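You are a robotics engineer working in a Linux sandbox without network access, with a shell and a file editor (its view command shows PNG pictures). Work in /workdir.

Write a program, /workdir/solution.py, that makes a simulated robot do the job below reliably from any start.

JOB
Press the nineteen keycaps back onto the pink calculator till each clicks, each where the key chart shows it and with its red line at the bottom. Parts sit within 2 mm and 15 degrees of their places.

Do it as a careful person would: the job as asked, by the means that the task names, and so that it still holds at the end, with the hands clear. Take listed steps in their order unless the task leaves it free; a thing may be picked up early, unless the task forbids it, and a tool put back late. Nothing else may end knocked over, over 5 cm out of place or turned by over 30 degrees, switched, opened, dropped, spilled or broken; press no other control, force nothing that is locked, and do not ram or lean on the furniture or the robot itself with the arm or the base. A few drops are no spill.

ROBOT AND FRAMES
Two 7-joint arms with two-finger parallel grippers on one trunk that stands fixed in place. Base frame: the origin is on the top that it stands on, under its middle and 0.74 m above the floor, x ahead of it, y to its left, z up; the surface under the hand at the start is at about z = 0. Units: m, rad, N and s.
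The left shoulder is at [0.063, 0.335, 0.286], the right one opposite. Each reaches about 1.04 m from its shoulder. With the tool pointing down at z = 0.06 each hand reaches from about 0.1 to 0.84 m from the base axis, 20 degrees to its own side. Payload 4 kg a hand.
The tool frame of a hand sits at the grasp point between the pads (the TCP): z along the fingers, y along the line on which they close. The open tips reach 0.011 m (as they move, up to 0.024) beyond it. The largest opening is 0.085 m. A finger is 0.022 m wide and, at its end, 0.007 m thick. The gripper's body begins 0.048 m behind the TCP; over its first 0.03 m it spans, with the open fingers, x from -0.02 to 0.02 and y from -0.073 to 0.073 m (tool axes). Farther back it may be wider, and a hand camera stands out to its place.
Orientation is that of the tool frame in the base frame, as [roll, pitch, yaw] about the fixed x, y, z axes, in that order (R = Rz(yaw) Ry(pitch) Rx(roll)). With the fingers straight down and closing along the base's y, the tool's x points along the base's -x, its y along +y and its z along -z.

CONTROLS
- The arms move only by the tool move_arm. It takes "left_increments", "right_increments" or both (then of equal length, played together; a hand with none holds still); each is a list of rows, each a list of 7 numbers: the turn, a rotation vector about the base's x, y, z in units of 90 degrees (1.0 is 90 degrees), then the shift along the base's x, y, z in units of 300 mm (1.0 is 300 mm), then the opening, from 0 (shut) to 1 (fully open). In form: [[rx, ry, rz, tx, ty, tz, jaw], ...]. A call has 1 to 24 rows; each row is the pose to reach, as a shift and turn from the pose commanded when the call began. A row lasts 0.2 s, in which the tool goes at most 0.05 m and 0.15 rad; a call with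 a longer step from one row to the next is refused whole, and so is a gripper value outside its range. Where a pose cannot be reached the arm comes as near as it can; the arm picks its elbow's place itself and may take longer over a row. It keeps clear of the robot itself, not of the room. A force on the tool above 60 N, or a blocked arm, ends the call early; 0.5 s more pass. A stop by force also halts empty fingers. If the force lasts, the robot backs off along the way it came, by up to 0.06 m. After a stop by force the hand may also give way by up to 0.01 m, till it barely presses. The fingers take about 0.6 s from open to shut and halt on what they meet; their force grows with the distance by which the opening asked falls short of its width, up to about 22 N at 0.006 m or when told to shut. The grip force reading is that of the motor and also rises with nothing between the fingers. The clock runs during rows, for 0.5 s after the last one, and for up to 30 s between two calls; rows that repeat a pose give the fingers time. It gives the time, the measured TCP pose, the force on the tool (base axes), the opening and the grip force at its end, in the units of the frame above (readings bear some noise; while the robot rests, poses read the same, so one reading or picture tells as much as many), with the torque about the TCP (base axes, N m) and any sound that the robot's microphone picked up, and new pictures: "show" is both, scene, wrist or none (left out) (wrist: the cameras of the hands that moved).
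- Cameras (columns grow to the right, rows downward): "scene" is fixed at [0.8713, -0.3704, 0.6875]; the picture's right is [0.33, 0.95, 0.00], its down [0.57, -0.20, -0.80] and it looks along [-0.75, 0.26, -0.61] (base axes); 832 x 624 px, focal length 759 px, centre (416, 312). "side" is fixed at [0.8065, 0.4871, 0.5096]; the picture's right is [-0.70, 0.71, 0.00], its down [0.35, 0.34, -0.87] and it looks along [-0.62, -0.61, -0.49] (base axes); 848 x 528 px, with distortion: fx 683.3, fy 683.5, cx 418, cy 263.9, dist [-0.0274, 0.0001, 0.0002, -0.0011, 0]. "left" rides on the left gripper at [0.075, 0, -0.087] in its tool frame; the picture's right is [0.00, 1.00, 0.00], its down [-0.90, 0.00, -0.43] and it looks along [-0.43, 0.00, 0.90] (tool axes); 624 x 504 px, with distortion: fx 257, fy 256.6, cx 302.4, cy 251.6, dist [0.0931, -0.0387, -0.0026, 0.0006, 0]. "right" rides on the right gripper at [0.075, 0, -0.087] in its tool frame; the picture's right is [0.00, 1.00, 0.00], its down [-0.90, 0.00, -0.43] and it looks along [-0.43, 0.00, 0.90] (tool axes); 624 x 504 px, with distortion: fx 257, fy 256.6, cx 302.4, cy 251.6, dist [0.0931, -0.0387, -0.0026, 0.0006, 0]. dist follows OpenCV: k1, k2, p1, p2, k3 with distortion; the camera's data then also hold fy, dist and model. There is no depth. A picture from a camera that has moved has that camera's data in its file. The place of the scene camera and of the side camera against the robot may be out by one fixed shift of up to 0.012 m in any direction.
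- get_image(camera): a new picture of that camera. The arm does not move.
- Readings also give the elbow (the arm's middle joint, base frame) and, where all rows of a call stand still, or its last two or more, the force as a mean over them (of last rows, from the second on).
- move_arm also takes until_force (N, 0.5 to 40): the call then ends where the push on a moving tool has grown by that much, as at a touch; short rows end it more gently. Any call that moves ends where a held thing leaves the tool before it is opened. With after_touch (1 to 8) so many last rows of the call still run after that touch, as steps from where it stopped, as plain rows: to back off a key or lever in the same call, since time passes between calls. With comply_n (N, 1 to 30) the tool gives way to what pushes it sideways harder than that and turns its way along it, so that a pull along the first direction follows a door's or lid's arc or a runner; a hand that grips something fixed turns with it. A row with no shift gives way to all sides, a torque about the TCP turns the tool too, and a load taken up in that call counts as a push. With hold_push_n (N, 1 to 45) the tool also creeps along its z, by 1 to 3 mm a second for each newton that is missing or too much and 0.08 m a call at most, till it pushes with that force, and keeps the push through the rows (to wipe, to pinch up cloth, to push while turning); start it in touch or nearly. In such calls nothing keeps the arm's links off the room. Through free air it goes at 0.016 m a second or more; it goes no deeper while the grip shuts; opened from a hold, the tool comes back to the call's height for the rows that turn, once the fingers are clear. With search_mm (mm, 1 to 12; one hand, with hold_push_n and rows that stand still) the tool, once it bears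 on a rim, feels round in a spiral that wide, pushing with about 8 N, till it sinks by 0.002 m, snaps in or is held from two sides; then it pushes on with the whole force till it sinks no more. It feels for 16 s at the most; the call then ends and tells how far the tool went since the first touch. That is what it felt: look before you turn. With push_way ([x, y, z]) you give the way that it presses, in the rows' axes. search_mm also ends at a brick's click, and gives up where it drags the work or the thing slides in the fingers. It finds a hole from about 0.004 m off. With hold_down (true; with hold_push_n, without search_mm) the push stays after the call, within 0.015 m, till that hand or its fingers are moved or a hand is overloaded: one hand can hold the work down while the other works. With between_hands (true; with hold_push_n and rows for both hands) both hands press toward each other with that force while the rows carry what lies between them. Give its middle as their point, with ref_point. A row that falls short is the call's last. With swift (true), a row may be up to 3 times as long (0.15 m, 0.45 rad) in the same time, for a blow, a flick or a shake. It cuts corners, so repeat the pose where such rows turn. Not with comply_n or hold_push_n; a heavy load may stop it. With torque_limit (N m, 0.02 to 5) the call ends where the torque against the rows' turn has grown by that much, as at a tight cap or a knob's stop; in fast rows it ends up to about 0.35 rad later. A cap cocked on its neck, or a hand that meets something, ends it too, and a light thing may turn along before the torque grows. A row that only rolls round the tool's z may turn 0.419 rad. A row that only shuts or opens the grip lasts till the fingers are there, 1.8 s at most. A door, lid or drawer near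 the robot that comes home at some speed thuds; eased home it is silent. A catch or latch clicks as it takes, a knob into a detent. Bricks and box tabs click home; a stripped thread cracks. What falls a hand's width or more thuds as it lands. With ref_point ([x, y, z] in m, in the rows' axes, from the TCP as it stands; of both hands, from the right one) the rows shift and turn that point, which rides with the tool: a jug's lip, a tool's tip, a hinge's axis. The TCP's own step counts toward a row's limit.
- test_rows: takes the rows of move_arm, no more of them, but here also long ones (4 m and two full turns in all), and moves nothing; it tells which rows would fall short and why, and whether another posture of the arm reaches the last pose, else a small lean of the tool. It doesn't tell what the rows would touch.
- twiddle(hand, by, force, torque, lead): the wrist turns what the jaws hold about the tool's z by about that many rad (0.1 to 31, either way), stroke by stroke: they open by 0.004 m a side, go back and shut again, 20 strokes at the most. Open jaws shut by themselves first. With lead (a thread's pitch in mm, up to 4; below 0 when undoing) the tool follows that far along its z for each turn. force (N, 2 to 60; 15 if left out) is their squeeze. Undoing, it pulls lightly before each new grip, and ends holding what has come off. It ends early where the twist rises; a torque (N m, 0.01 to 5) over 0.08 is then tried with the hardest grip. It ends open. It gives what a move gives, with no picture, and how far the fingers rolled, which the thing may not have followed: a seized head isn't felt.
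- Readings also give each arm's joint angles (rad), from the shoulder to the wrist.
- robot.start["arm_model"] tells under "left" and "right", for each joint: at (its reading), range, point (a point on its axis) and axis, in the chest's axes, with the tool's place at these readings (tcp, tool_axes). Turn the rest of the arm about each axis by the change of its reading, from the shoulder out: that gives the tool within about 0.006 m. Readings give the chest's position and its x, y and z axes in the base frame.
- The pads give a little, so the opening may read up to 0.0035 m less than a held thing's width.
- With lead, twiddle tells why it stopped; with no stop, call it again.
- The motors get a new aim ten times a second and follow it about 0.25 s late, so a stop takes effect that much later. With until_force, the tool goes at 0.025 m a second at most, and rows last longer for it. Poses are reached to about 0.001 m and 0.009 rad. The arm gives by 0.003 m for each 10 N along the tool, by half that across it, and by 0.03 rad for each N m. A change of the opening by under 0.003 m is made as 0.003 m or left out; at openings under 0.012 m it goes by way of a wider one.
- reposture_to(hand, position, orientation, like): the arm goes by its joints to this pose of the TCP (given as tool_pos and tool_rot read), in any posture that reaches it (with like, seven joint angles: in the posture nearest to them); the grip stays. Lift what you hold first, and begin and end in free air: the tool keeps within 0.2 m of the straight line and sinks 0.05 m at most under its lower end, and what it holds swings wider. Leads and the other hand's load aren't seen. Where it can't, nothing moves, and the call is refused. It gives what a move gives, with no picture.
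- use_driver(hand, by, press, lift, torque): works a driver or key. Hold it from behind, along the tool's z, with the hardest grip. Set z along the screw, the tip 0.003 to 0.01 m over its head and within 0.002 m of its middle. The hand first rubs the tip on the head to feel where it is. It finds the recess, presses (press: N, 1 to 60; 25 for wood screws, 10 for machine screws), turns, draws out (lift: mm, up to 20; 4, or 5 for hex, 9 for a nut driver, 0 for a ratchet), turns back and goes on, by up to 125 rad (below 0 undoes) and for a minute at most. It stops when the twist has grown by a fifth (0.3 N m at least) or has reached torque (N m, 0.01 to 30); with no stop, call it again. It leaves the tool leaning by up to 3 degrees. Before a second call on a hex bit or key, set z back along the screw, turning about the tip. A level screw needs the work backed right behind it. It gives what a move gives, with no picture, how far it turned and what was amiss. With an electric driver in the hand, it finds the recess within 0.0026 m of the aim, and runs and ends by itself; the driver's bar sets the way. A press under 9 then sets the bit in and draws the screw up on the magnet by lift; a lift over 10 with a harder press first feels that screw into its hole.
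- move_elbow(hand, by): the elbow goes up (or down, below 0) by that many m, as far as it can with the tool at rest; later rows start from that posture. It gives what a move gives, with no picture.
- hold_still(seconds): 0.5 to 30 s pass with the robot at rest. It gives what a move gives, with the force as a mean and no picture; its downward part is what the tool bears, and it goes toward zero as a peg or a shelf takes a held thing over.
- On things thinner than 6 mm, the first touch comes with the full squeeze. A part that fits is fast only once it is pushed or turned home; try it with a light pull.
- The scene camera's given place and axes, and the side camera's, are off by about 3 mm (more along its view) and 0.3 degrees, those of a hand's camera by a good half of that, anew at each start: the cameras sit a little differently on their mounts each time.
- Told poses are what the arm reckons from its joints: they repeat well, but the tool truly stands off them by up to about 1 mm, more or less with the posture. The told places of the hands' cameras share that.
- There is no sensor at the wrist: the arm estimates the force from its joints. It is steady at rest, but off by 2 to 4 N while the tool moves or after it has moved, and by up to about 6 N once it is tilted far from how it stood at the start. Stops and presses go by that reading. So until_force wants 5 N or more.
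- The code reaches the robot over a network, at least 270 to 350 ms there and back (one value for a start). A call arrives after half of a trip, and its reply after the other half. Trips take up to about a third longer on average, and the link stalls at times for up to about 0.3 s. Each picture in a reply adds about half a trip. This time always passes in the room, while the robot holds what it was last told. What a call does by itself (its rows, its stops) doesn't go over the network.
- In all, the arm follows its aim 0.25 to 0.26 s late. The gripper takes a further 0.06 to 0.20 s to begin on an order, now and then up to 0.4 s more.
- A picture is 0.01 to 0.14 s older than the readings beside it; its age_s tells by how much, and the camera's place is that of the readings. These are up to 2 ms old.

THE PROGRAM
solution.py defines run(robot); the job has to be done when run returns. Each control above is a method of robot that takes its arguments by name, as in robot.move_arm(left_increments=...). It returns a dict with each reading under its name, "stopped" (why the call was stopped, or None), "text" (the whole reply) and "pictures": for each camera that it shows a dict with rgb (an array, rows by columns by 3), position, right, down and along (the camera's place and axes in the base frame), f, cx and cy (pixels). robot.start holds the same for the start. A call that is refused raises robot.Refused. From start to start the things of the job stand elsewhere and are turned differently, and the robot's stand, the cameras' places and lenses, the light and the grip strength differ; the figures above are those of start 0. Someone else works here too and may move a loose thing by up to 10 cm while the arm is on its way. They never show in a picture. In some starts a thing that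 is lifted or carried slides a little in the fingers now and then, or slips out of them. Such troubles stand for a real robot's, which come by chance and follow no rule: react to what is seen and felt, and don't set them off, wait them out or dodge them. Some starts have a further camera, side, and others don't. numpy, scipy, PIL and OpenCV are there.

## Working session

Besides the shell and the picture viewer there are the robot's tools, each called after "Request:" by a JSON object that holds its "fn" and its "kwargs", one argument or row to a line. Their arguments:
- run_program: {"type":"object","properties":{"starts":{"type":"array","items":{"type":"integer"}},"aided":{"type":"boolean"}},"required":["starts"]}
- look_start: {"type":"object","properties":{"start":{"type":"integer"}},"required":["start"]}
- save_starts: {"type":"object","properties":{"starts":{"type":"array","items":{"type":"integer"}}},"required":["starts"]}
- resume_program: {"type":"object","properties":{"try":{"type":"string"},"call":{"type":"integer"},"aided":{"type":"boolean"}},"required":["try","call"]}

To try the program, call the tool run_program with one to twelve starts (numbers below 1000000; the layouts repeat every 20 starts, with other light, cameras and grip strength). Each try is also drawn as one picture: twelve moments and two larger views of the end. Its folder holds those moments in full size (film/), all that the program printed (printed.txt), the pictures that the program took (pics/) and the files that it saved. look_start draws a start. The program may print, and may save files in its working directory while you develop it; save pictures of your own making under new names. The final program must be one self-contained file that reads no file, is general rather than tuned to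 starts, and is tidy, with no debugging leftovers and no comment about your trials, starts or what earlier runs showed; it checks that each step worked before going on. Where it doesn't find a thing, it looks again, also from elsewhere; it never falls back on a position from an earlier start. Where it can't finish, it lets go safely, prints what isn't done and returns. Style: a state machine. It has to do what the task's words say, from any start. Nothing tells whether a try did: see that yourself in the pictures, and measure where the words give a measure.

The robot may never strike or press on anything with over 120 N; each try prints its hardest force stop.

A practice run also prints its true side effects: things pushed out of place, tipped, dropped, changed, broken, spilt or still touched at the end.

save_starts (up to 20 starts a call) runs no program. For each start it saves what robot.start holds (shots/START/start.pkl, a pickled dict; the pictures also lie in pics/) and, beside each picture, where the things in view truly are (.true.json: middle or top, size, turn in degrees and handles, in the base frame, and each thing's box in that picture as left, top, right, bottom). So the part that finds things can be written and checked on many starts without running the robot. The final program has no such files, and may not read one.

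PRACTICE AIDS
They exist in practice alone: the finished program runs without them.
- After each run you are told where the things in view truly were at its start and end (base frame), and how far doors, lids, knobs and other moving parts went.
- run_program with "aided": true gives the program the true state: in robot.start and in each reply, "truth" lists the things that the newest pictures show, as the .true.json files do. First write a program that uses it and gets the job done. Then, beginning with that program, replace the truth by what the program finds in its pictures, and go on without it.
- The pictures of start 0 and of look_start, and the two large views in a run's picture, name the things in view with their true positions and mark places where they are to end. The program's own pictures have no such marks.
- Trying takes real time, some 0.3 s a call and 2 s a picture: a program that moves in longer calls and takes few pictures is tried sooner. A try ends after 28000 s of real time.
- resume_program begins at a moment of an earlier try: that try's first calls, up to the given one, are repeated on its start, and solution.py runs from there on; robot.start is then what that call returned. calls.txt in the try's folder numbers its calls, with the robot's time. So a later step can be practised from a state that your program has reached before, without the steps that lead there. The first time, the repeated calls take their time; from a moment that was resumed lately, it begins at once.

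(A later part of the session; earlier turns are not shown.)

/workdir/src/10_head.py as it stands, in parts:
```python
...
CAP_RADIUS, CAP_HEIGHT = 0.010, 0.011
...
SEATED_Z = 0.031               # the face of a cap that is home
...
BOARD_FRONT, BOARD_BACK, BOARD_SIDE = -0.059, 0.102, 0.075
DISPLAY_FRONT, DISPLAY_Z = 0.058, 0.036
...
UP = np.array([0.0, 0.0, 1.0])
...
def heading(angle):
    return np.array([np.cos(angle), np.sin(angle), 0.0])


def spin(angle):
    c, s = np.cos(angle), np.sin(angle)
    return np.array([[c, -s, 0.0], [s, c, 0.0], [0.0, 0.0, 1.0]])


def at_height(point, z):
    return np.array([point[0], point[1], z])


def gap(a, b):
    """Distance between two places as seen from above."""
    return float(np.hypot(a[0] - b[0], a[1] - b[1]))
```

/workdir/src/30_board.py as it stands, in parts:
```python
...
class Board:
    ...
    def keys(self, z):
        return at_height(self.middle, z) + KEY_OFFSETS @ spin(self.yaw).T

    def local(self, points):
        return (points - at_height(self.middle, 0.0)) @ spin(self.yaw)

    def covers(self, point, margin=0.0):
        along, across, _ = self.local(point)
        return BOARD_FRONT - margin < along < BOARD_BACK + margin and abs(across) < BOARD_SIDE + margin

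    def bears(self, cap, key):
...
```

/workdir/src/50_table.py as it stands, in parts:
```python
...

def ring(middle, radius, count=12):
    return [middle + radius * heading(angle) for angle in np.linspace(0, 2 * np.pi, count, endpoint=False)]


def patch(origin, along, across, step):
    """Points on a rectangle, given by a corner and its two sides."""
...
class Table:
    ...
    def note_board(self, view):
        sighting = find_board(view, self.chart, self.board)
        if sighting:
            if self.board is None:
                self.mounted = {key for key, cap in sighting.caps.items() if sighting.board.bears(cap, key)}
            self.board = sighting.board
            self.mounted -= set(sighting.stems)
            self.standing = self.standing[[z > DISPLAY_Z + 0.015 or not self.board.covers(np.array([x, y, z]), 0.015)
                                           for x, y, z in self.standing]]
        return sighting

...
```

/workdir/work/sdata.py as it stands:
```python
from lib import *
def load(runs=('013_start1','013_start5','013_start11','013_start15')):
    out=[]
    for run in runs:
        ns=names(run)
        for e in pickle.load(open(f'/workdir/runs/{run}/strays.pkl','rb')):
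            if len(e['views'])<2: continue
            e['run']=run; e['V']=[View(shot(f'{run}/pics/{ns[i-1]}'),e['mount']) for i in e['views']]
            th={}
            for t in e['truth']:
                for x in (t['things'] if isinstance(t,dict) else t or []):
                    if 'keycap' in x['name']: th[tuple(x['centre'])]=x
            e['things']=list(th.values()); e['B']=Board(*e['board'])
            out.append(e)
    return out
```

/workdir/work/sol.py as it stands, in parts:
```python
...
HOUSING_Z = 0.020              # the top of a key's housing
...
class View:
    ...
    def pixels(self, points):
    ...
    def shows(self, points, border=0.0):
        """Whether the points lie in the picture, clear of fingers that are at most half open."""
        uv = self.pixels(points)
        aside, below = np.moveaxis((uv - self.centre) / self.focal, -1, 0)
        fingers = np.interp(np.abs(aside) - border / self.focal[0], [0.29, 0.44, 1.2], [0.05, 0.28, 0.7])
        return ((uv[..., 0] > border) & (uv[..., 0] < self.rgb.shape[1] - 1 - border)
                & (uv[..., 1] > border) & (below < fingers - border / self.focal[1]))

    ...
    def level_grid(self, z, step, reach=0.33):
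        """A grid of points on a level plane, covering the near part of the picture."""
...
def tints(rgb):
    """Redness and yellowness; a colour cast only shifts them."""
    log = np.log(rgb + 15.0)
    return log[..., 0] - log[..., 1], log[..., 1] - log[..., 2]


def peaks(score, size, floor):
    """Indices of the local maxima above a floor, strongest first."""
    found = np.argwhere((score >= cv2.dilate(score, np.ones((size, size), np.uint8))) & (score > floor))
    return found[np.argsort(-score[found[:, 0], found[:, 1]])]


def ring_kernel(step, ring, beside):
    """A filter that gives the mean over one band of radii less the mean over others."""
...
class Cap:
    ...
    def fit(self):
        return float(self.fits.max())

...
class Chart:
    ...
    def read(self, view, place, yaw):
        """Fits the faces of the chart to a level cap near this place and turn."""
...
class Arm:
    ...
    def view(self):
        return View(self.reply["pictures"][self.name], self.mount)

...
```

View /workdir/work/a.png

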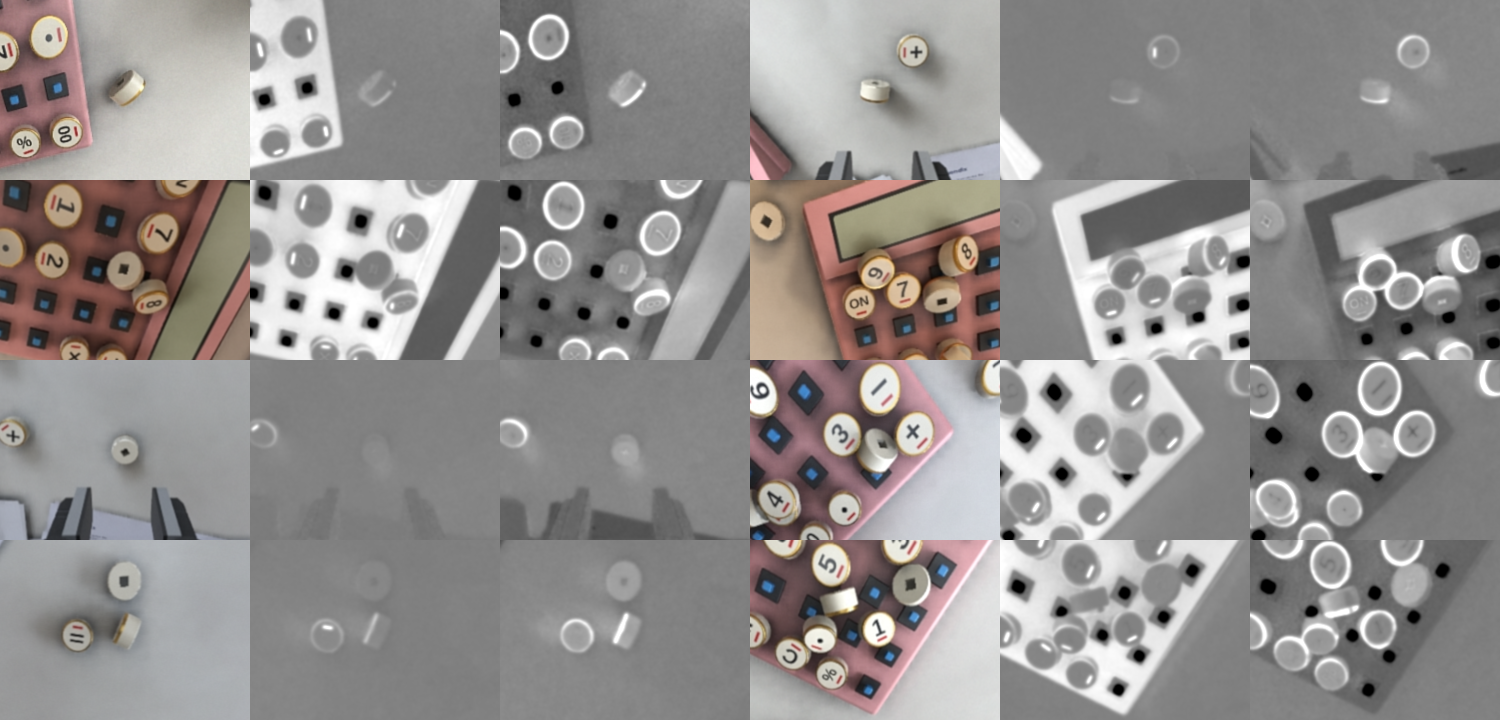

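```bash
cd /workdir && cat > src/35_stray.py <<'E'
# ---------------------------------------------------------------------------------------------
# Caps that have fallen and lie in any way
# ---------------------------------------------------------------------------------------------

@dataclass
class Stray:
    middle: np.ndarray
    normal: np.ndarray          # out of its face
    likeness: float


def unit(vectors):
    return vectors / (np.linalg.norm(vectors, axis=-1, keepdims=True) + 1e-9)


def half_height(normals):
    """How far a cap with this normal reaches below its middle."""
    upright = np.abs(normals[..., 2]).clip(0, 1)
    return CAP_HEIGHT / 2 * upright + CAP_RADIUS * np.sqrt(1 - upright ** 2)


class Clues:
    """A picture as brightness, redness and yellowness against the table, and how cream-coloured it is."""

    def __init__(self, view):
        self.view = view
        rgb = cv2.GaussianBlur(view.rgb, (0, 0), 0.7)
        maps = np.stack([np.log(rgb[..., 1] + 15.0), *tints(rgb)], -1)
        clear = maps[:int(view.finger_row)].reshape(-1, 3)
        maps -= np.median(clear[clear[:, 0] > np.percentile(clear[:, 0], 70)], axis=0)
        light, red, yellow = np.moveaxis(cv2.GaussianBlur(maps, (0, 0), 1.0), -1, 0)
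        cream = np.minimum.reduce([(yellow - 0.015) / 0.04, (red + 0.05) / 0.03, (0.2 + yellow - red) / 0.08, (light + 1.2) / 0.3])
        cream = cv2.morphologyEx(cream.clip(0, 1), cv2.MORPH_CLOSE, np.ones((5, 5), np.uint8))
        self.maps = np.dstack([maps, cream]).astype(np.float32)

    def at(self, points):
        uv = self.view.pixels(points).astype(np.float32)
        return np.moveaxis(cv2.remap(self.maps, uv[..., 0], uv[..., 1], cv2.INTER_LINEAR), -1, 0)

    def likeness(self, middles, normals):
        """How well caps with these middles and normals explain outline, colour, gold rim and socket."""
        middle, normal = middles[:, None], normals[:, None]
        sight = unit(middle - self.view.position)
        facing = -(normal * sight).sum(-1, keepdims=True)
        across = unit(np.cross(normal, sight))
        along = np.cross(sight, across)                     # the normal's way in the picture
        radial = np.cross(normal, across) * np.where(facing > 0, -1, 1)
        angles = (np.arange(20)[:, None] + 0.5) * np.pi / 10
        cos, sin = np.cos(angles), np.sin(angles)
        spokes = cos * across + sin * radial
        sides, steps = np.array([[1], [1], [-1], [-1]]), np.array([[1], [-1], [1], [-1]]) * CAP_HEIGHT / 4
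        outline = np.concatenate([CAP_RADIUS * spokes + np.sign(sin) * CAP_HEIGHT / 2 * normal,
                                  CAP_RADIUS * sides * across + steps * normal], 1)
        outward = np.concatenate([unit(cos * np.abs(facing) * across + sin * along), sides * across], 1)
        inside, outside = (self.at(middle + outline + step * outward) for step in (-0.0009, 0.0009))
        edges = np.linalg.norm((inside - outside)[:3] * np.array([1, 2.5, 2.5])[:, None, None], axis=0)
        cream = (inside[3].mean(1) + self.at(middle + 0.62 * outline)[3].mean(1)) / 2
        rim = self.at(middle + (CAP_HEIGHT / 2 - 0.0005) * normal + 0.0097 * spokes)[2]
        shown = (facing[..., 0] > 0.15) | ((spokes * sight).sum(-1) < 0.0)
        gold = (np.clip((rim - 0.1) / 0.12, 0, 1) * shown).sum(1) / shown.sum(1).clip(1)
        back = middle - CAP_HEIGHT / 2 * normal
        dark = self.at(back + 0.006 * spokes[:, ::3])[0].min(1) - self.at(back + 0.0013 * spokes[:, ::5])[0].mean(1)
        socket = np.clip(dark / 0.6, 0, 1) * np.clip(-2 * facing[:, 0, 0], 0, 1)
        return (np.minimum(edges / 0.2, 1).mean(1) + cream + np.maximum(gold, socket) + 0.3 * np.minimum(gold, socket)) / 3


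def fit_stray(clues, start, board, known):
    """The cap that best explains the pictures near a place, by rounds of random change and choice."""
    random = np.random.default_rng(0)
    floor, ceiling = (0.0, SEATED_Z) if board.covers(start, 0.012) else (0.0, 0.012)
    poses = np.c_[start, 0.0, 0.0, 0.0].reshape(1, 6) if False else np.r_[start, 0.0, 0.0, 0.0][None]
    for count, shift, turn in ((3000, 0.003, 1.0), *((700, 0.002 * 0.72 ** k, 0.35 * 0.72 ** k) for k in range(7))):
        changed = poses[np.arange(count) % len(poses)] + random.normal(size=(count, 6)) * np.repeat([shift, turn], 3)
        poses = np.vstack([poses[:len(poses) - 1], changed])
        poses[:, 3:] = unit(poses[:, 3:])
        low = half_height(poses[:, 3:])
        poses[:, 2] = poses[:, 2].clip(floor + low, ceiling + low)
        scores = np.mean([clue.likeness(poses[:, :3], poses[:, 3:]) for clue in clues], axis=0)
        scores -= known.query(poses[:, :3])[0] < 0.009
        order = np.argsort(-scores)[:40]
        poses = poses[order]
    return Stray(poses[0, :3], poses[0, 3:], float(scores.max()))


def find_strays(views, board, known):
    """The caps in the pictures apart from those whose middles are known, the plainest first."""
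    clues, step = [Clues(view) for view in views], 0.003
    grid = views[0].level_grid(0.0, step, 0.25)
    on_board = board.covers(grid)
    best, places = np.zeros(grid.shape[:2], np.float32), grid.copy()
    known = cKDTree(np.vstack([*known, [9.0, 9.0, 9.0]]))
    ball = np.array([[0, 0, 0], *ring(np.zeros(3), 0.0055, 6)])
    for z, where in ((0.008, ~on_board), (0.017, ~on_board & board.covers(grid, 0.012)), (0.026, on_board), (0.033, on_board), (0.040, on_board)):
        level = grid + z * UP
        shown = np.array([view.shows(level, 12) for view in views])
        cream = np.array([np.mean([clue.at(level + offset)[3] for offset in ball], axis=0) for clue in clues])
        filled = np.where(shown, cream, 1.0).min(0) * where * (shown.sum(0) >= min(2, len(views)))
        filled *= np.clip((known.query(level)[0] - 0.009) / 0.005, 0, 1)
        places[filled > best] = level[filled > best]
        best = np.maximum(best, filled).astype(np.float32)
    score = cv2.filter2D(best, -1, ring_kernel(step, (0.0, 0.005), [(0.018, 0.026)]))
    strays = []
    for i, j in peaks(score, 5, 0.25)[:8]:
        stray = fit_stray([clue for clue in clues if clue.view.shows(places[i, j], 12) ] or clues, places[i, j], board, known)
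        strays.append(stray)
    kept = []
    for stray in sorted(strays, key=lambda stray: -stray.likeness):
        if stray.likeness > 0.5 and all(np.linalg.norm(stray.middle - other.middle) > 0.01 for other in kept):
            kept.append(stray)
    return kept


E
python3 - <<'E'
def sub(p,a,b,n=1):
    s=open(p).read(); assert a in s,(p,a); open(p,'w').write(s.replace(a,b,n))
sub('src/30_board.py','''    def covers(self, point, margin=0.0):
        along, across, _ = self.local(point)
        return BOARD_FRONT - margin < along < BOARD_BACK + margin and abs(across) < BOARD_SIDE + margin
''','''    def covers(self, points, margin=0.0):
        along, across, _ = np.moveaxis((points - self.middle) @ spin(self.yaw), -1, 0)
        return (BOARD_FRONT - margin < along) & (along < BOARD_BACK + margin) & (np.abs(across) < BOARD_SIDE + margin)
''')
sub('src/30_board.py','''    def local(self, points):
        return (points - at_height(self.middle, 0.0)) @ spin(self.yaw)

''','')
sub('src/50_table.py','''def ring(middle, radius, count=12):
    return [middle + radius * heading(angle) for angle in np.linspace(0, 2 * np.pi, count, endpoint=False)]


''','')
sub('src/10_head.py','''def gap(a, b):''','''def ring(middle, radius, count=12):
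    return [middle + radius * heading(angle) for angle in np.linspace(0, 2 * np.pi, count, endpoint=False)]


def gap(a, b):''')
sub('src/50_table.py','''self.standing[[z > DISPLAY_Z + 0.015 or not self.board.covers(np.array([x, y, z]), 0.015)
                                           for x, y, z in self.standing]]''','''self.standing[(self.standing[:, 2] > DISPLAY_Z + 0.015) | ~self.board.covers(self.standing, 0.015)]''')
sub('src/35_stray.py',"np.c_[start, 0.0, 0.0, 0.0].reshape(1, 6) if False else ","")
E
cd work && cat > t26.py <<'E'
from sdata import *
D=load(); nv=int(sys.argv[1]); sel=[int(a) for a in sys.argv[2:]] or range(len(D))
T=[];F=[];miss=[];t0=time.time();OUT=[]
for n in sel:
    e=D[n]; V=e['V'][:nv]
    flat=[np.array(x['centre']) for x in e['things'] if x['tilt']==0 and x['centre'][2]<0.028]
    known=flat+[k for k in e['B'].keys(0.0255)[list(e['mounted'])]]+[at_height(p,0.0055) for p in e['loose']]
    un=[x for x in e['things'] if x['tilt']!=0 or x['centre'][2]>0.028]
    known=[k for k in known if all(np.linalg.norm(k-x['centre'])>0.006 for x in un)]
    S=find_strays(V,e['B'],known); hit=set()
    for s in S:
        d=[np.linalg.norm(s.middle-x['centre']) for x in un]
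        if d and min(d)<0.012:
            x=un[int(np.argmin(d))]; hit.add(id(x)); T.append((n,round(s.likeness,2),round(min(d)*1e3,1),round(np.degrees(np.arccos(s.normal[2]))-x['tilt']),x['tilt']))
        else: F.append((n,round(s.likeness,2),*(s.middle*1e3).round().astype(int).tolist()))
        OUT.append((n,s))
    for x in un:
        c=np.array(x['centre'])
        if id(x) not in hit and sum(v.shows(c,15) for v in V)>=min(2,nv) and V[0].shows(c,15) and gap(c,V[0].position)<0.2: miss.append((n,round(c[2]*1e3),x['tilt']))
A=np.array(T); print('true',len(T),'like pct',np.percentile(A[:,1],[0,10,50]),'err',np.percentile(A[:,2],[50,90,100]),'tilt',np.percentile(abs(A[:,3]),[50,90,100]),'t',round((time.time()-t0)/len(sel),1))
print('bad',[t for t in T if t[2]>2.5 or abs(t[3])>15]); print('false',len(F),sorted(F,key=lambda f:-f[1])[:14]); print('miss',miss)
pickle.dump(OUT,open('out.pkl','wb'))
E
python3 t26.py 3
```

```text
true 55 like pct [0.71  0.754 0.89 ] err [1.8  7.26 9.7 ] tilt [ 13.  117.6 165. ] t 1.3
bad [(0, 0.77, np.float64(3.8), 18, 40), (2, 0.92, np.float64(6.6), 99, 40), (6, 0.95, np.float64(2.9), -13, 146), (7, 0.89, np.float64(9.0), 86, 40), (8, 0.77, np.float64(7.3), 87, 40), (11, 0.76, np.float64(1.1), 111, 31), (12, 0.74, np.float64(9.7), 123, 31), (13, 0.71, np.float64(7.0), 85, 31), (14, 0.91, np.float64(2.9), 1, 90), (14, 0.71, np.float64(2.6), 2, 90), (17, 0.86, np.float64(7.6), 73, 37), (18, 0.84, np.float64(6.8), 104, 37), (19, 0.93, np.float64(5.8), 144, 22), (19, 0.87, np.float64(6.2), 70, 37), (20, 0.9, np.float64(7.2), 103, 22), (21, 0.87, np.float64(1.6), 110, 37), (23, 0.89, np.float64(7.4), 73, 37), (24, 0.89, np.float64(5.7), 120, 22), (25, 0.86, np.float64(5.5), 25, 37), (26, 0.72, np.float64(1.3), 127, 26), (27, 0.9, np.float64(3.8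), 99, 41), (28, 0.72, np.float64(4.9), 100, 26), (29, 0.81, np.float64(4.6), -40, 90), (30, 0.94, np.float64(1.3), 165, 0), (30, 0.88, np.float64(1.0), 114, 26), (32, 0.9, np.float64(7.3), -32, 90), (32, 0.88, np.float64(2.9), -11, 127), (32, 0.84, np.float64(1.6), 98, 26), (34, 0.84, np.float64(2.1), 17, 90), (34, 0.77, np.float64(3.6), 124, 26)]
false 175 [(23, 1.0, 250, 60, 35), (13, 0.98, 228, -155, 25), (24, 0.98, 310, 131, 8), (4, 0.97, 193, 24, 37), (6, 0.97, 221, -26, 36), (11, 0.97, 226, -155, 20), (25, 0.97, 310, 130, 7), (8, 0.96, 169, 27, 35), (14, 0.96, 228, -154, 26), (16, 0.96, 226, -154, 23), (17, 0.96, 249, 59, 35), (18, 0.96, 254, -24, 36), (19, 0.96, 252, 61, 36), (21, 0.96, 225, -21, 35)]
miss [(3, 27, 40), (8, 26, 151), (8, 26, 151), (14, 24, 17), (16, 24, 17), (17, 26, 147), (19, 26, 147), (21, 25, 22), (21, 26, 147), (23, 26, 147), (25, 25, 21), (25, 26, 148), (29, 25, 26), (32, 37, 0), (34, 37, 0)]
```

```bash
cd /workdir/work && cat > t27.py <<'E'
from sdata import *
D=load()
def classes(view):
    rgb = cv2.GaussianBlur(view.rgb, (0, 0), 0.8)
    maps = np.stack([np.log(rgb[..., 1] + 15.0), *tints(rgb)], -1)
    clear = maps[:int(view.finger_row)].reshape(-1, 3)
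    plain = clear[clear[:,1] < np.percentile(clear[:,1],10)+0.12]
    maps -= np.median(plain[plain[:, 0] > np.percentile(plain[:, 0], 50)], axis=0)
    light, red, yellow = np.moveaxis(maps, -1, 0)
    warm = yellow + 0.08*np.minimum(light,0) + 0.35*np.clip(red,0,0.15)
    cream = np.minimum.reduce([(warm - 0.02) / 0.04, (red + 0.05) / 0.03, (0.25 + yellow - red) / 0.08, (light + 1.25) / 0.25]).clip(0,1)
    gold = np.minimum((yellow+0.1*np.minimum(light,0)-0.14)/0.1, (red+0.02)/0.03).clip(0,1)
    dark = ((-0.7-light)/0.3).clip(0,1)
    return np.dstack([dark,cream,gold])
ims=[]
for n in (0,10,17,25,27,32,33,14,6,23,30,28):
    e=D[n]; known=[e['B'].keys(0)[k] for k in e['mounted']]+e['loose']
    un=[x for x in e['things'] if min(gap(x['centre'],k) for k in known)>0.003]
    un.sort(key=lambda x:gap(x['centre'],e['at'])); c=np.array(un[0]['centre'])
    v=e['V'][1]; u=v.pixels(c); M=np.array([[1,0,125-u[0]],[0,1,90-u[1]]],float)
    for im in (v.rgb[...,::-1], classes(v)*255):
        ims.append(cv2.warpAffine(im.clip(0,255).astype('u1'),M,(250,180)))
cv2.imwrite('a.png',np.vstack([np.hstack(ims[i:i+6]) for i in range(0,len(ims),6)]))
E
python3 t27.py
```

```text
(no output)
```

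View /workdir/work/a.png

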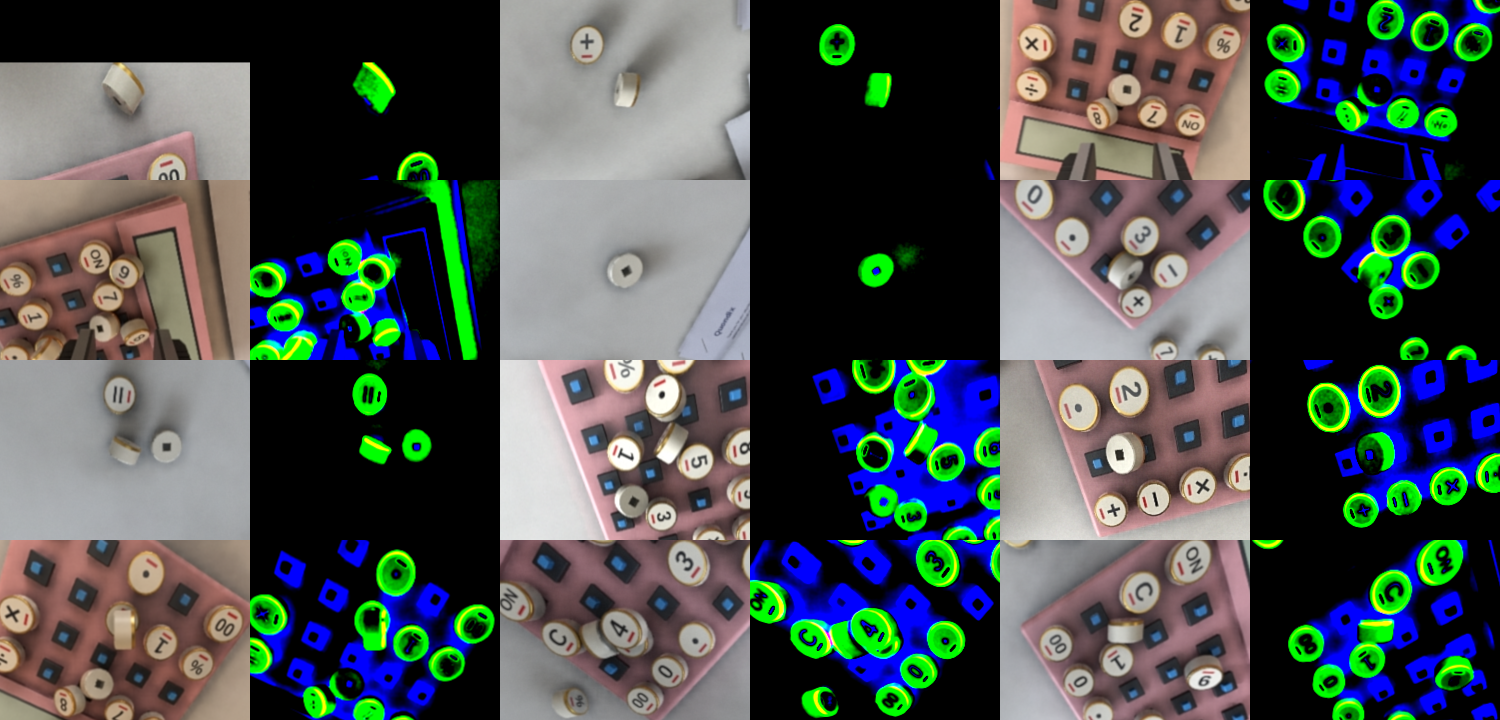

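```bash
cd /workdir && cat > src/35_stray.py <<'E'
# ---------------------------------------------------------------------------------------------
# Caps that have fallen and lie in any way
# ---------------------------------------------------------------------------------------------

@dataclass
class Stray:
    middle: np.ndarray
    normal: np.ndarray          # out of its face
    likeness: float


def unit(vectors):
    return vectors / (np.linalg.norm(vectors, axis=-1, keepdims=True) + 1e-9)


def half_height(normals):
    """How far a cap with this normal reaches below its middle."""
    upright = np.abs(normals[..., 2]).clip(0, 1)
    return CAP_HEIGHT / 2 * upright + CAP_RADIUS * np.sqrt(1 - upright ** 2)


BODY, GOLD, PRINT, SOCKET, BESIDE = range(5)


def cap_surface():
    """Samples of a cap: radius, angle, height above its middle, area, facing (up, out), what shows there."""
    samples = []
    for up, zones in ((1, ((0, 4, 4, PRINT), (4, 7, 8, PRINT), (7, 9, 14, BODY), (9, 10, 20, GOLD), (11, 13, 14, BESIDE))),
                      (-1, ((0, 2.4, 4, SOCKET), (3.6, 7, 8, BODY), (7, 8.8, 14, BODY), (8.8, 10, 20, BODY), (11, 13, 14, BESIDE)))):
        for inner, outer, count, kind in zones:
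            samples += [((inner + outer) / 2, 2 * np.pi * k / count, 5.5 * up, np.pi * (outer ** 2 - inner ** 2) / count, up, 0, kind)
                        for k in range(count)]
    for low, high, kind in ((-8.5, -6.5, BESIDE), (-5.5, -4, BODY), (-4, 0, BODY), (0, 3, BODY), (3.7, 5.5, GOLD), (6.5, 8.5, BESIDE)):
        samples += [(10, np.pi * (k + 0.5) / 9, (low + high) / 2, (high - low) * 10 * np.pi / 9, 0, 1, kind) for k in range(18)]
    return np.array(samples).T * np.array([1e-3, 1, 1e-3, 1 / (100 * np.pi), 1, 1, 1])[:, None]


class Clues:
    """For each pixel of a picture, how much it speaks for each part of a cap that is not yet known."""
    SURFACE = cap_surface()

    def __init__(self, view, board, known):
        self.view = view
        rgb = cv2.GaussianBlur(view.rgb, (0, 0), 0.7)
        maps = np.stack([np.log(rgb[..., 1] + 15.0), *tints(rgb)], -1)
        plain = maps[:int(view.finger_row)].reshape(-1, 3)
        plain = plain[plain[:, 1] < np.percentile(plain[:, 1], 10) + 0.12]
        light, red, yellow = np.moveaxis(maps - np.median(plain[plain[:, 0] > np.median(plain[:, 0])], axis=0), -1, 0)
        yellow = yellow + 0.08 * np.minimum(light, 0)
        calculator = self.painted([board.outline(HOUSING_Z)])
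        cream = np.minimum.reduce([(yellow + 0.35 * red.clip(0, 0.15) - 0.015 + 0.08 * calculator) / 0.04, (red + 0.06) / 0.03,
                                   (0.25 + yellow - red) / 0.08, (light + 1.2) / 0.25]).clip(0, 1)
        gold = np.minimum((yellow - 0.14) / 0.1, (red + 0.02) / 0.03).clip(0, 1)
        dark = ((cv2.dilate(light, np.ones((15, 15), np.uint8)) - light - 0.5) / 0.4).clip(0, 1)
        filled = cv2.morphologyEx(cream, cv2.MORPH_CLOSE, np.ones((11, 11), np.uint8))
        faces = [middle + CAP_HEIGHT / 2 * UP for middle in known]
        new = 1 - self.painted([ring(face, 0.0106) + ring(face - CAP_HEIGHT * UP, 0.0106) for face in faces])
        inner = self.painted([ring(face, 0.0078) for face in faces])
        off_rims = 1 + inner - self.painted([ring(face, 0.011) + ring(face - 0.003 * UP, 0.011) for face in faces])
        self.gains = np.dstack([cream * (1 + new) - 1 - gold, cream * (1 + new) - 2 + gold * (1 + 3 * off_rims),
                                filled * (1 + new) - 1 - 2 * gold, 2 * dark * (2 - inner) - 2, -0.5 * cream * new]).astype(np.float32)

    def painted(self, shapes):
        mask = np.zeros(self.view.rgb.shape[:2], np.float32)
        for points in shapes:
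            cv2.fillConvexPoly(mask, cv2.convexHull(self.view.pixels(points).round().astype(np.int32)), 1.0)
        return mask

    def gain(self, points, kinds):
        u, v = np.moveaxis(self.view.pixels(points).round().astype(int), -1, 0)
        return self.gains[v.clip(0, self.gains.shape[0] - 1), u.clip(0, self.gains.shape[1] - 1), kinds]

    def likeness(self, middles, normals):
        """How well caps with these middles and normals explain the picture; about 1 for a true one."""
        radius, angle, height, area, up, out, kinds = self.SURFACE
        back = unit(self.view.position - middles)
        across = unit(np.cross(normals, back))
        axes = np.stack([across, np.cross(normals, across), normals], 1)
        points = np.c_[radius * np.cos(angle), radius * np.sin(angle), height] @ axes + middles[:, None]
        shown = np.einsum("nij,nj->ni", axes, back) @ [out * np.cos(angle), out * np.sin(angle), up]
        return (self.gain(points, kinds.astype(int)) * shown.clip(0)) @ area


def fit_stray(clues, start, ceiling, known):
    """The cap that best explains the pictures near a place, by rounds of random change and choice."""
    random = np.random.default_rng(0)
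    poses = np.r_[start, 0.0, 0.0, 0.0][None]
    for count, shift, turn in ((2500, 0.003, 1.0), *((500, 0.002 * 0.75 ** k, 0.35 * 0.75 ** k) for k in range(7))):
        changed = poses[np.arange(count) % len(poses)] + random.normal(size=(count, 6)) * np.repeat([shift, turn], 3)
        poses = np.vstack([poses[:-1], changed])
        poses[:, 3:] = unit(poses[:, 3:])
        poses[:, 2] = poses[:, 2].clip(half_height(poses[:, 3:]), half_height(poses[:, 3:]) + ceiling)
        scores = np.mean([clue.likeness(poses[:, :3], poses[:, 3:]) for clue in clues], axis=0)
        scores -= known.query(poses[:, :3])[0] < 0.009
        poses = poses[np.argsort(-scores)[:40]]
    return Stray(poses[0, :3], poses[0, 3:], float(scores.max()))


def find_strays(views, board, known):
    """The caps in the pictures apart from the level ones whose middles are known, the plainest first."""
    clues, step = [Clues(view, board, known) for view in views], 0.003
    grid = views[0].level_grid(0.0, step, 0.25)
    on_board = board.covers(grid)
    best, places = np.zeros(grid.shape[:2], np.float32), grid.copy()
    known = cKDTree([*known, [9.0, 9.0, 9.0]])
    for z, where in ((0.008, ~on_board), (0.026, board.covers(grid, 0.006)), (0.033, on_board), (0.040, on_board)):
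        level = grid + z * UP
        shown = np.array([view.shows(level, 12) for view in views])
        gains = np.array([cv2.blur(clue.gain(level, PRINT), (5, 5)) for clue in clues])
        filled = (gains * shown).sum(0) / shown.sum(0).clip(1) * where * (shown.sum(0) >= min(2, len(views)))
        places[filled > best] = level[filled > best]
        best = np.maximum(best, filled).astype(np.float32)
    score = cv2.filter2D(best, -1, ring_kernel(step, (0.0, 0.003), [(0.018, 0.026)]))
    starts = [places[i, j] for i, j in peaks(score, 7, 0.12)[:8]]
    fits = [fit_stray([clue for clue in clues if clue.view.shows(start, 12)], start,
                      SEATED_Z if board.covers(start, 0.012) else 0.012, known)
            for start in starts if any(view.shows(start, 12) for view in views)]
    strays = []
    for stray in sorted(fits, key=lambda fit: -fit.likeness):
        if stray.likeness > 0.2 and all(np.linalg.norm(stray.middle - other.middle) > 0.012 for other in strays):
            strays.append(stray)
    return strays


E
python3 - <<'E'
def sub(p,a,b,n=1):
    s=open(p).read(); assert a in s,(p,a); open(p,'w').write(s.replace(a,b,n))
sub('src/30_board.py','''    def covers(self''','''    def outline(self, z):
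        corners = [(along, across, z) for along in (BOARD_FRONT, BOARD_BACK) for across in (-BOARD_SIDE, BOARD_SIDE)]
        return self.middle + corners @ spin(self.yaw).T

    def covers(self''')
sub('work/t26.py','round(min(d)*1e3,1)','round(float(min(d))*1e3,1)')
E
cd work; python3 t26.py 3
```

```text
true 58 like pct [0.53 0.68 0.96] err [1.65 4.3  8.2 ] tilt [ 4. 10. 48.] t 0.8
bad [(0, 1.25, 4.9, -2, 40), (6, 1.01, 3.4, 2, 146), (8, 1.29, 3.5, -4, 40), (8, 0.96, 5.5, 14, 151), (11, 1.2, 5.0, -1, 31), (12, 1.21, 2.9, -4, 31), (13, 1.26, 4.3, -5, 31), (20, 0.68, 4.1, 2, 147), (23, 1.33, 2.6, 2, 37), (23, 1.04, 3.9, 0, 147), (25, 0.95, 3.8, -3, 148), (25, 0.66, 2.6, -10, 180), (27, 1.19, 5.2, 5, 41), (29, 1.17, 4.3, 7, 26), (29, 0.68, 8.2, -10, 90), (31, 0.71, 1.8, -43, 90), (33, 0.76, 1.3, -48, 90)]
false 32 [(13, 1.15, 258, -105, 25), (2, 1.08, 271, 59, 29), (14, 1.07, 258, -104, 25), (16, 1.07, 258, -103, 25), (11, 1.01, 225, -154, 21), (14, 1.01, 225, -153, 23), (13, 1.0, 225, -155, 24), (16, 0.98, 225, -154, 23), (7, 0.97, 270, 59, 32), (3, 0.96, 271, 58, 29), (24, 0.88, 310, 131, 7), (25, 0.85, 310, 131, 8), (3, 0.83, 231, 175, 10), (12, 0.79, 225, -156, 21)]
miss [(2, 27, 40), (3, 27, 40), (7, 27, 40), (14, 10, 90), (15, 10, 90), (17, 26, 37), (19, 26, 37), (21, 26, 37), (23, 41, 90), (25, 26, 37), (25, 41, 90), (29, 26, 90), (30, 37, 0), (32, 37, 0)]
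```

```bash
cd /workdir/work && cat > t28.py <<'E'
from sdata import *
D=load(); OUT=pickle.load(open('out.pkl','rb'))
def draw(im,v,s,M):
    a=unit(np.cross(s.normal,[0.3,0.5,0.1])); b=np.cross(s.normal,a)
    for h,col in ((0.0055,(0,0,255)),(-0.0055,(255,0,0))):
        for t in np.linspace(0,6.28,24):
            u=v.pixels(s.middle+h*s.normal+0.01*(np.cos(t)*a+np.sin(t)*b))*M[0,0]+M[:,2]; cv2.circle(im,tuple(u.round().astype(int)),1,col,-1)
ims=[]; seen=[]
pick=eval(sys.argv[1])
for n,s in OUT:
    e=D[n]; d=min([np.linalg.norm(s.middle-x['centre']) for x in e['things']])
    if not pick(n,s,d) or any(r==e['run'] and np.linalg.norm(s.middle-m)<0.004 for r,m in seen): continue
    seen.append((e['run'],s.middle))
    for v in [v for v in e['V'] if v.shows(s.middle,12)][:2]:
        u=v.pixels(s.middle); M=np.array([[2,0,65-2*u[0]],[0,2,65-2*u[1]]],float)
        im=cv2.warpAffine(v.rgb[...,::-1].astype('u1'),M,(130,130),flags=cv2.INTER_CUBIC); draw(im,v,s,M)
        cv2.putText(im,f'{n} {s.likeness:.2f} {d*1e3:.0f}',(2,12),0,0.45,(0,255,0),1); ims.append(im)
ims=ims[:84]
while len(ims)%12: ims.append(ims[0]*0)
cv2.imwrite('a.png',np.vstack([np.hstack(ims[i:i+12]) for i in range(0,len(ims),12)]))
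E
python3 t28.py "lambda n,s,d: d>0.003 or n in (31,33)"
```

```text
(no output)
```

View /workdir/work/a.png

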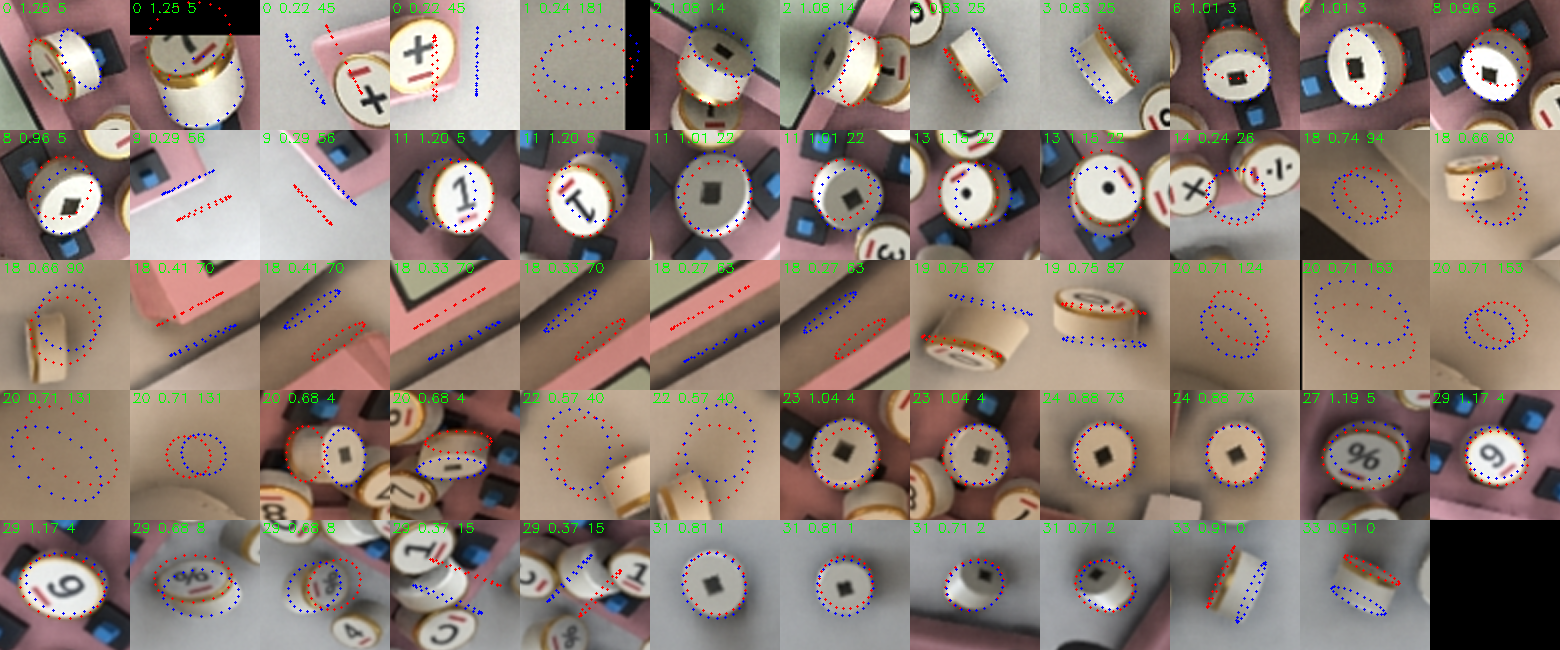

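```bash
cd /workdir && python3 - <<'E'
def sub(p,a,b,n=1):
    s=open(p).read(); assert a in s,(p,a); open(p,'w').write(s.replace(a,b,n))
p='src/35_stray.py'
sub(p,'''        cream = np.minimum.reduce([(yellow + 0.35 * red.clip(0, 0.15) - 0.015 + 0.08 * calculator) / 0.04, (red + 0.06) / 0.03,
''','''        round_about = cv2.medianBlur((np.where(red < 0.15, yellow, 0.0) * 500).clip(0, 255).astype(np.uint8), 71) / 500
        warmth = yellow + 0.35 * red.clip(0, 0.15) + np.where(calculator, 0.08, -round_about)
        cream = np.minimum.reduce([(warmth - 0.012) / 0.04, (red + 0.06) / 0.03,
''')
sub(p,"-0.5 * cream * new","-cream * new")
sub(p,'''        scores -= known.query(poses[:, :3])[0] < 0.009
''','''        scores -= known.query(poses[:, :3])[0] < 0.009
        if not propped:
            scores -= 0.25 * np.abs(poses[:, 5]) * np.hypot(poses[:, 3], poses[:, 4]) + 15 * (poses[:, 2] - low)
''')
sub(p,'''        poses[:, 2] = poses[:, 2].clip(half_height(poses[:, 3:]), half_height(poses[:, 3:]) + ceiling)
''','''        low = half_height(poses[:, 3:])
        poses[:, 2] = poses[:, 2].clip(low, low + SEATED_Z)
''')
sub(p,'def fit_stray(clues, start, ceiling, known):','def fit_stray(clues, start, propped, known):')
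sub(p,'''start,
                      SEATED_Z if board.covers(start, 0.012) else 0.012, known)''','''start, board.covers(start, 0.012), known)''')
sub(p,"board.outline(HOUSING_Z)]","board.outline(HOUSING_Z, -0.004)]")
sub('src/30_board.py','''    def outline(self, z):
        corners = [(along, across, z) for along in (BOARD_FRONT, BOARD_BACK) for across in (-BOARD_SIDE, BOARD_SIDE)]
''','''    def outline(self, z, margin):
        corners = [(along, across, z) for along in (BOARD_FRONT - margin, BOARD_BACK + margin)
                   for across in (-BOARD_SIDE - margin, BOARD_SIDE + margin)]
''')
E
cd work; python3 t26.py 3; python3 t28.py "lambda n,s,d: (d>0.0055 and s.likeness<0.9) or s.likeness<0.65"; cp a.png b.png; python3 t26.py 1 | cut -c1-700
```

```text
true 59 like pct [0.5   0.638 0.9  ] err [1.4  3.24 5.6 ] tilt [  3.    9.2 109. ] t 0.5
bad [(6, 0.9, 3.1, 1, 146), (8, 0.98, 2.5, 18, 151), (8, 0.91, 3.5, 12, 151), (11, 1.1, 3.1, -2, 31), (12, 1.13, 3.0, -4, 31), (13, 1.15, 3.2, -3, 31), (18, 1.14, 3.2, 3, 37), (20, 1.33, 5.1, 3, 37), (20, 0.69, 5.6, 4, 22), (20, 0.63, 4.0, -3, 147), (24, 0.74, 2.6, -109, 148), (27, 1.11, 3.4, 9, 41), (29, 0.65, 4.2, 2, 90), (34, 0.96, 2.7, -1, 26)]
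false 24 [(13, 1.06, 258, -105, 25), (16, 1.02, 258, -103, 25), (14, 1.01, 258, -103, 24), (14, 0.99, 225, -154, 21), (13, 0.97, 225, -155, 23), (11, 0.96, 226, -154, 21), (2, 0.94, 271, 59, 29), (16, 0.9, 225, -154, 22), (3, 0.89, 270, 58, 30), (7, 0.89, 270, 59, 32), (3, 0.82, 231, 175, 10), (24, 0.82, 310, 131, 7), (25, 0.76, 310, 130, 7), (12, 0.73, 225, -158, 20)]
miss [(2, 27, 40), (3, 27, 40), (7, 27, 40), (14, 10, 90), (15, 10, 90), (17, 26, 37), (19, 26, 37), (21, 26, 37), (23, 41, 90), (25, 26, 37), (25, 41, 90), (29, 26, 90), (30, 37, 0), (32, 37, 0)]
true 62 like pct [0.36 0.73 0.98] err [ 2.55  7.39 11.  ] tilt [  3.   16.4 167. ] t 0.3
bad [(0, 1.15, 7.6, 2, 40), (4, 1.07, 2.6, -9, 40), (5, 0.95, 9.9, 50, 40), (6, 0.95, 9.3, 9, 146), (8, 0.91, 7.3, 7, 151), (10, 0.91, 11.0, 19, 31), (12, 0.99, 4.1, 2, 31), (13, 1.16, 7.1, -6, 31), (16, 1.07, 4.8, -10, 17), (16, 0.86, 8.4, 3, 90), (17, 1.0, 2.7, 9, 147), (18, 1.12, 7.6, -3, 37), (19, 1.24, 3.8, -2, 22), (19, 0.95, 5.9, 6, 147), (20, 1.4, 4.4, 2, 37), (20, 0.73, 7.0, -4, 147), (21, 1.24, 4.9, -1, 37), (21, 0.99, 2.2, 19, 22), (23, 1.24, 5.6, -2, 37), (23, 1.23, 4.2, 9, 22), (24, 0.84, 5.4, 1, 148), (25, 0.71, 2.6, -5, 180), (26, 1.23, 3.9, -1, 26), (26, 1.21, 2.9, -1, 41), (27, 0.74, 2.4, -18, 180), (28, 1.01, 7.4, 6, 90), (29, 0.72, 5.3, 2, 90), (29, 0.36, 3.5, -44, 90), (3
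false 36 [(22, 1.08, 269, 82, 16), (16, 1.07, 258, -103, 26), (11, 1.05, 225, -153, 23), (14, 1.05, 224, -153, 20), (13, 1.03, 258, -104, 27), (14, 1.02, 258, -104, 23), (4, 1.0, 275, 62, 27), (2, 0.98, 269, 58, 24), (3, 0.97, 273, 55, 24), (5, 0.94, 267, 73, 16), (6, 0.93, 271, 58, 31), (7, 0.93, 271, 58, 30), (16, 0.88, 225, -151, 30), (24, 0.88, 310, 130, 7)]
miss [(2, 27, 40), (3, 27, 40), (7, 27, 40), (11, 10, 90), (14, 10, 90), (15, 10, 90), (17, 26, 37), (19, 26, 37), (22, 25, 22), (23, 41, 90), (24, 41, 90), (25, 26, 37), (25, 41, 90), (32, 37, 0)]
```

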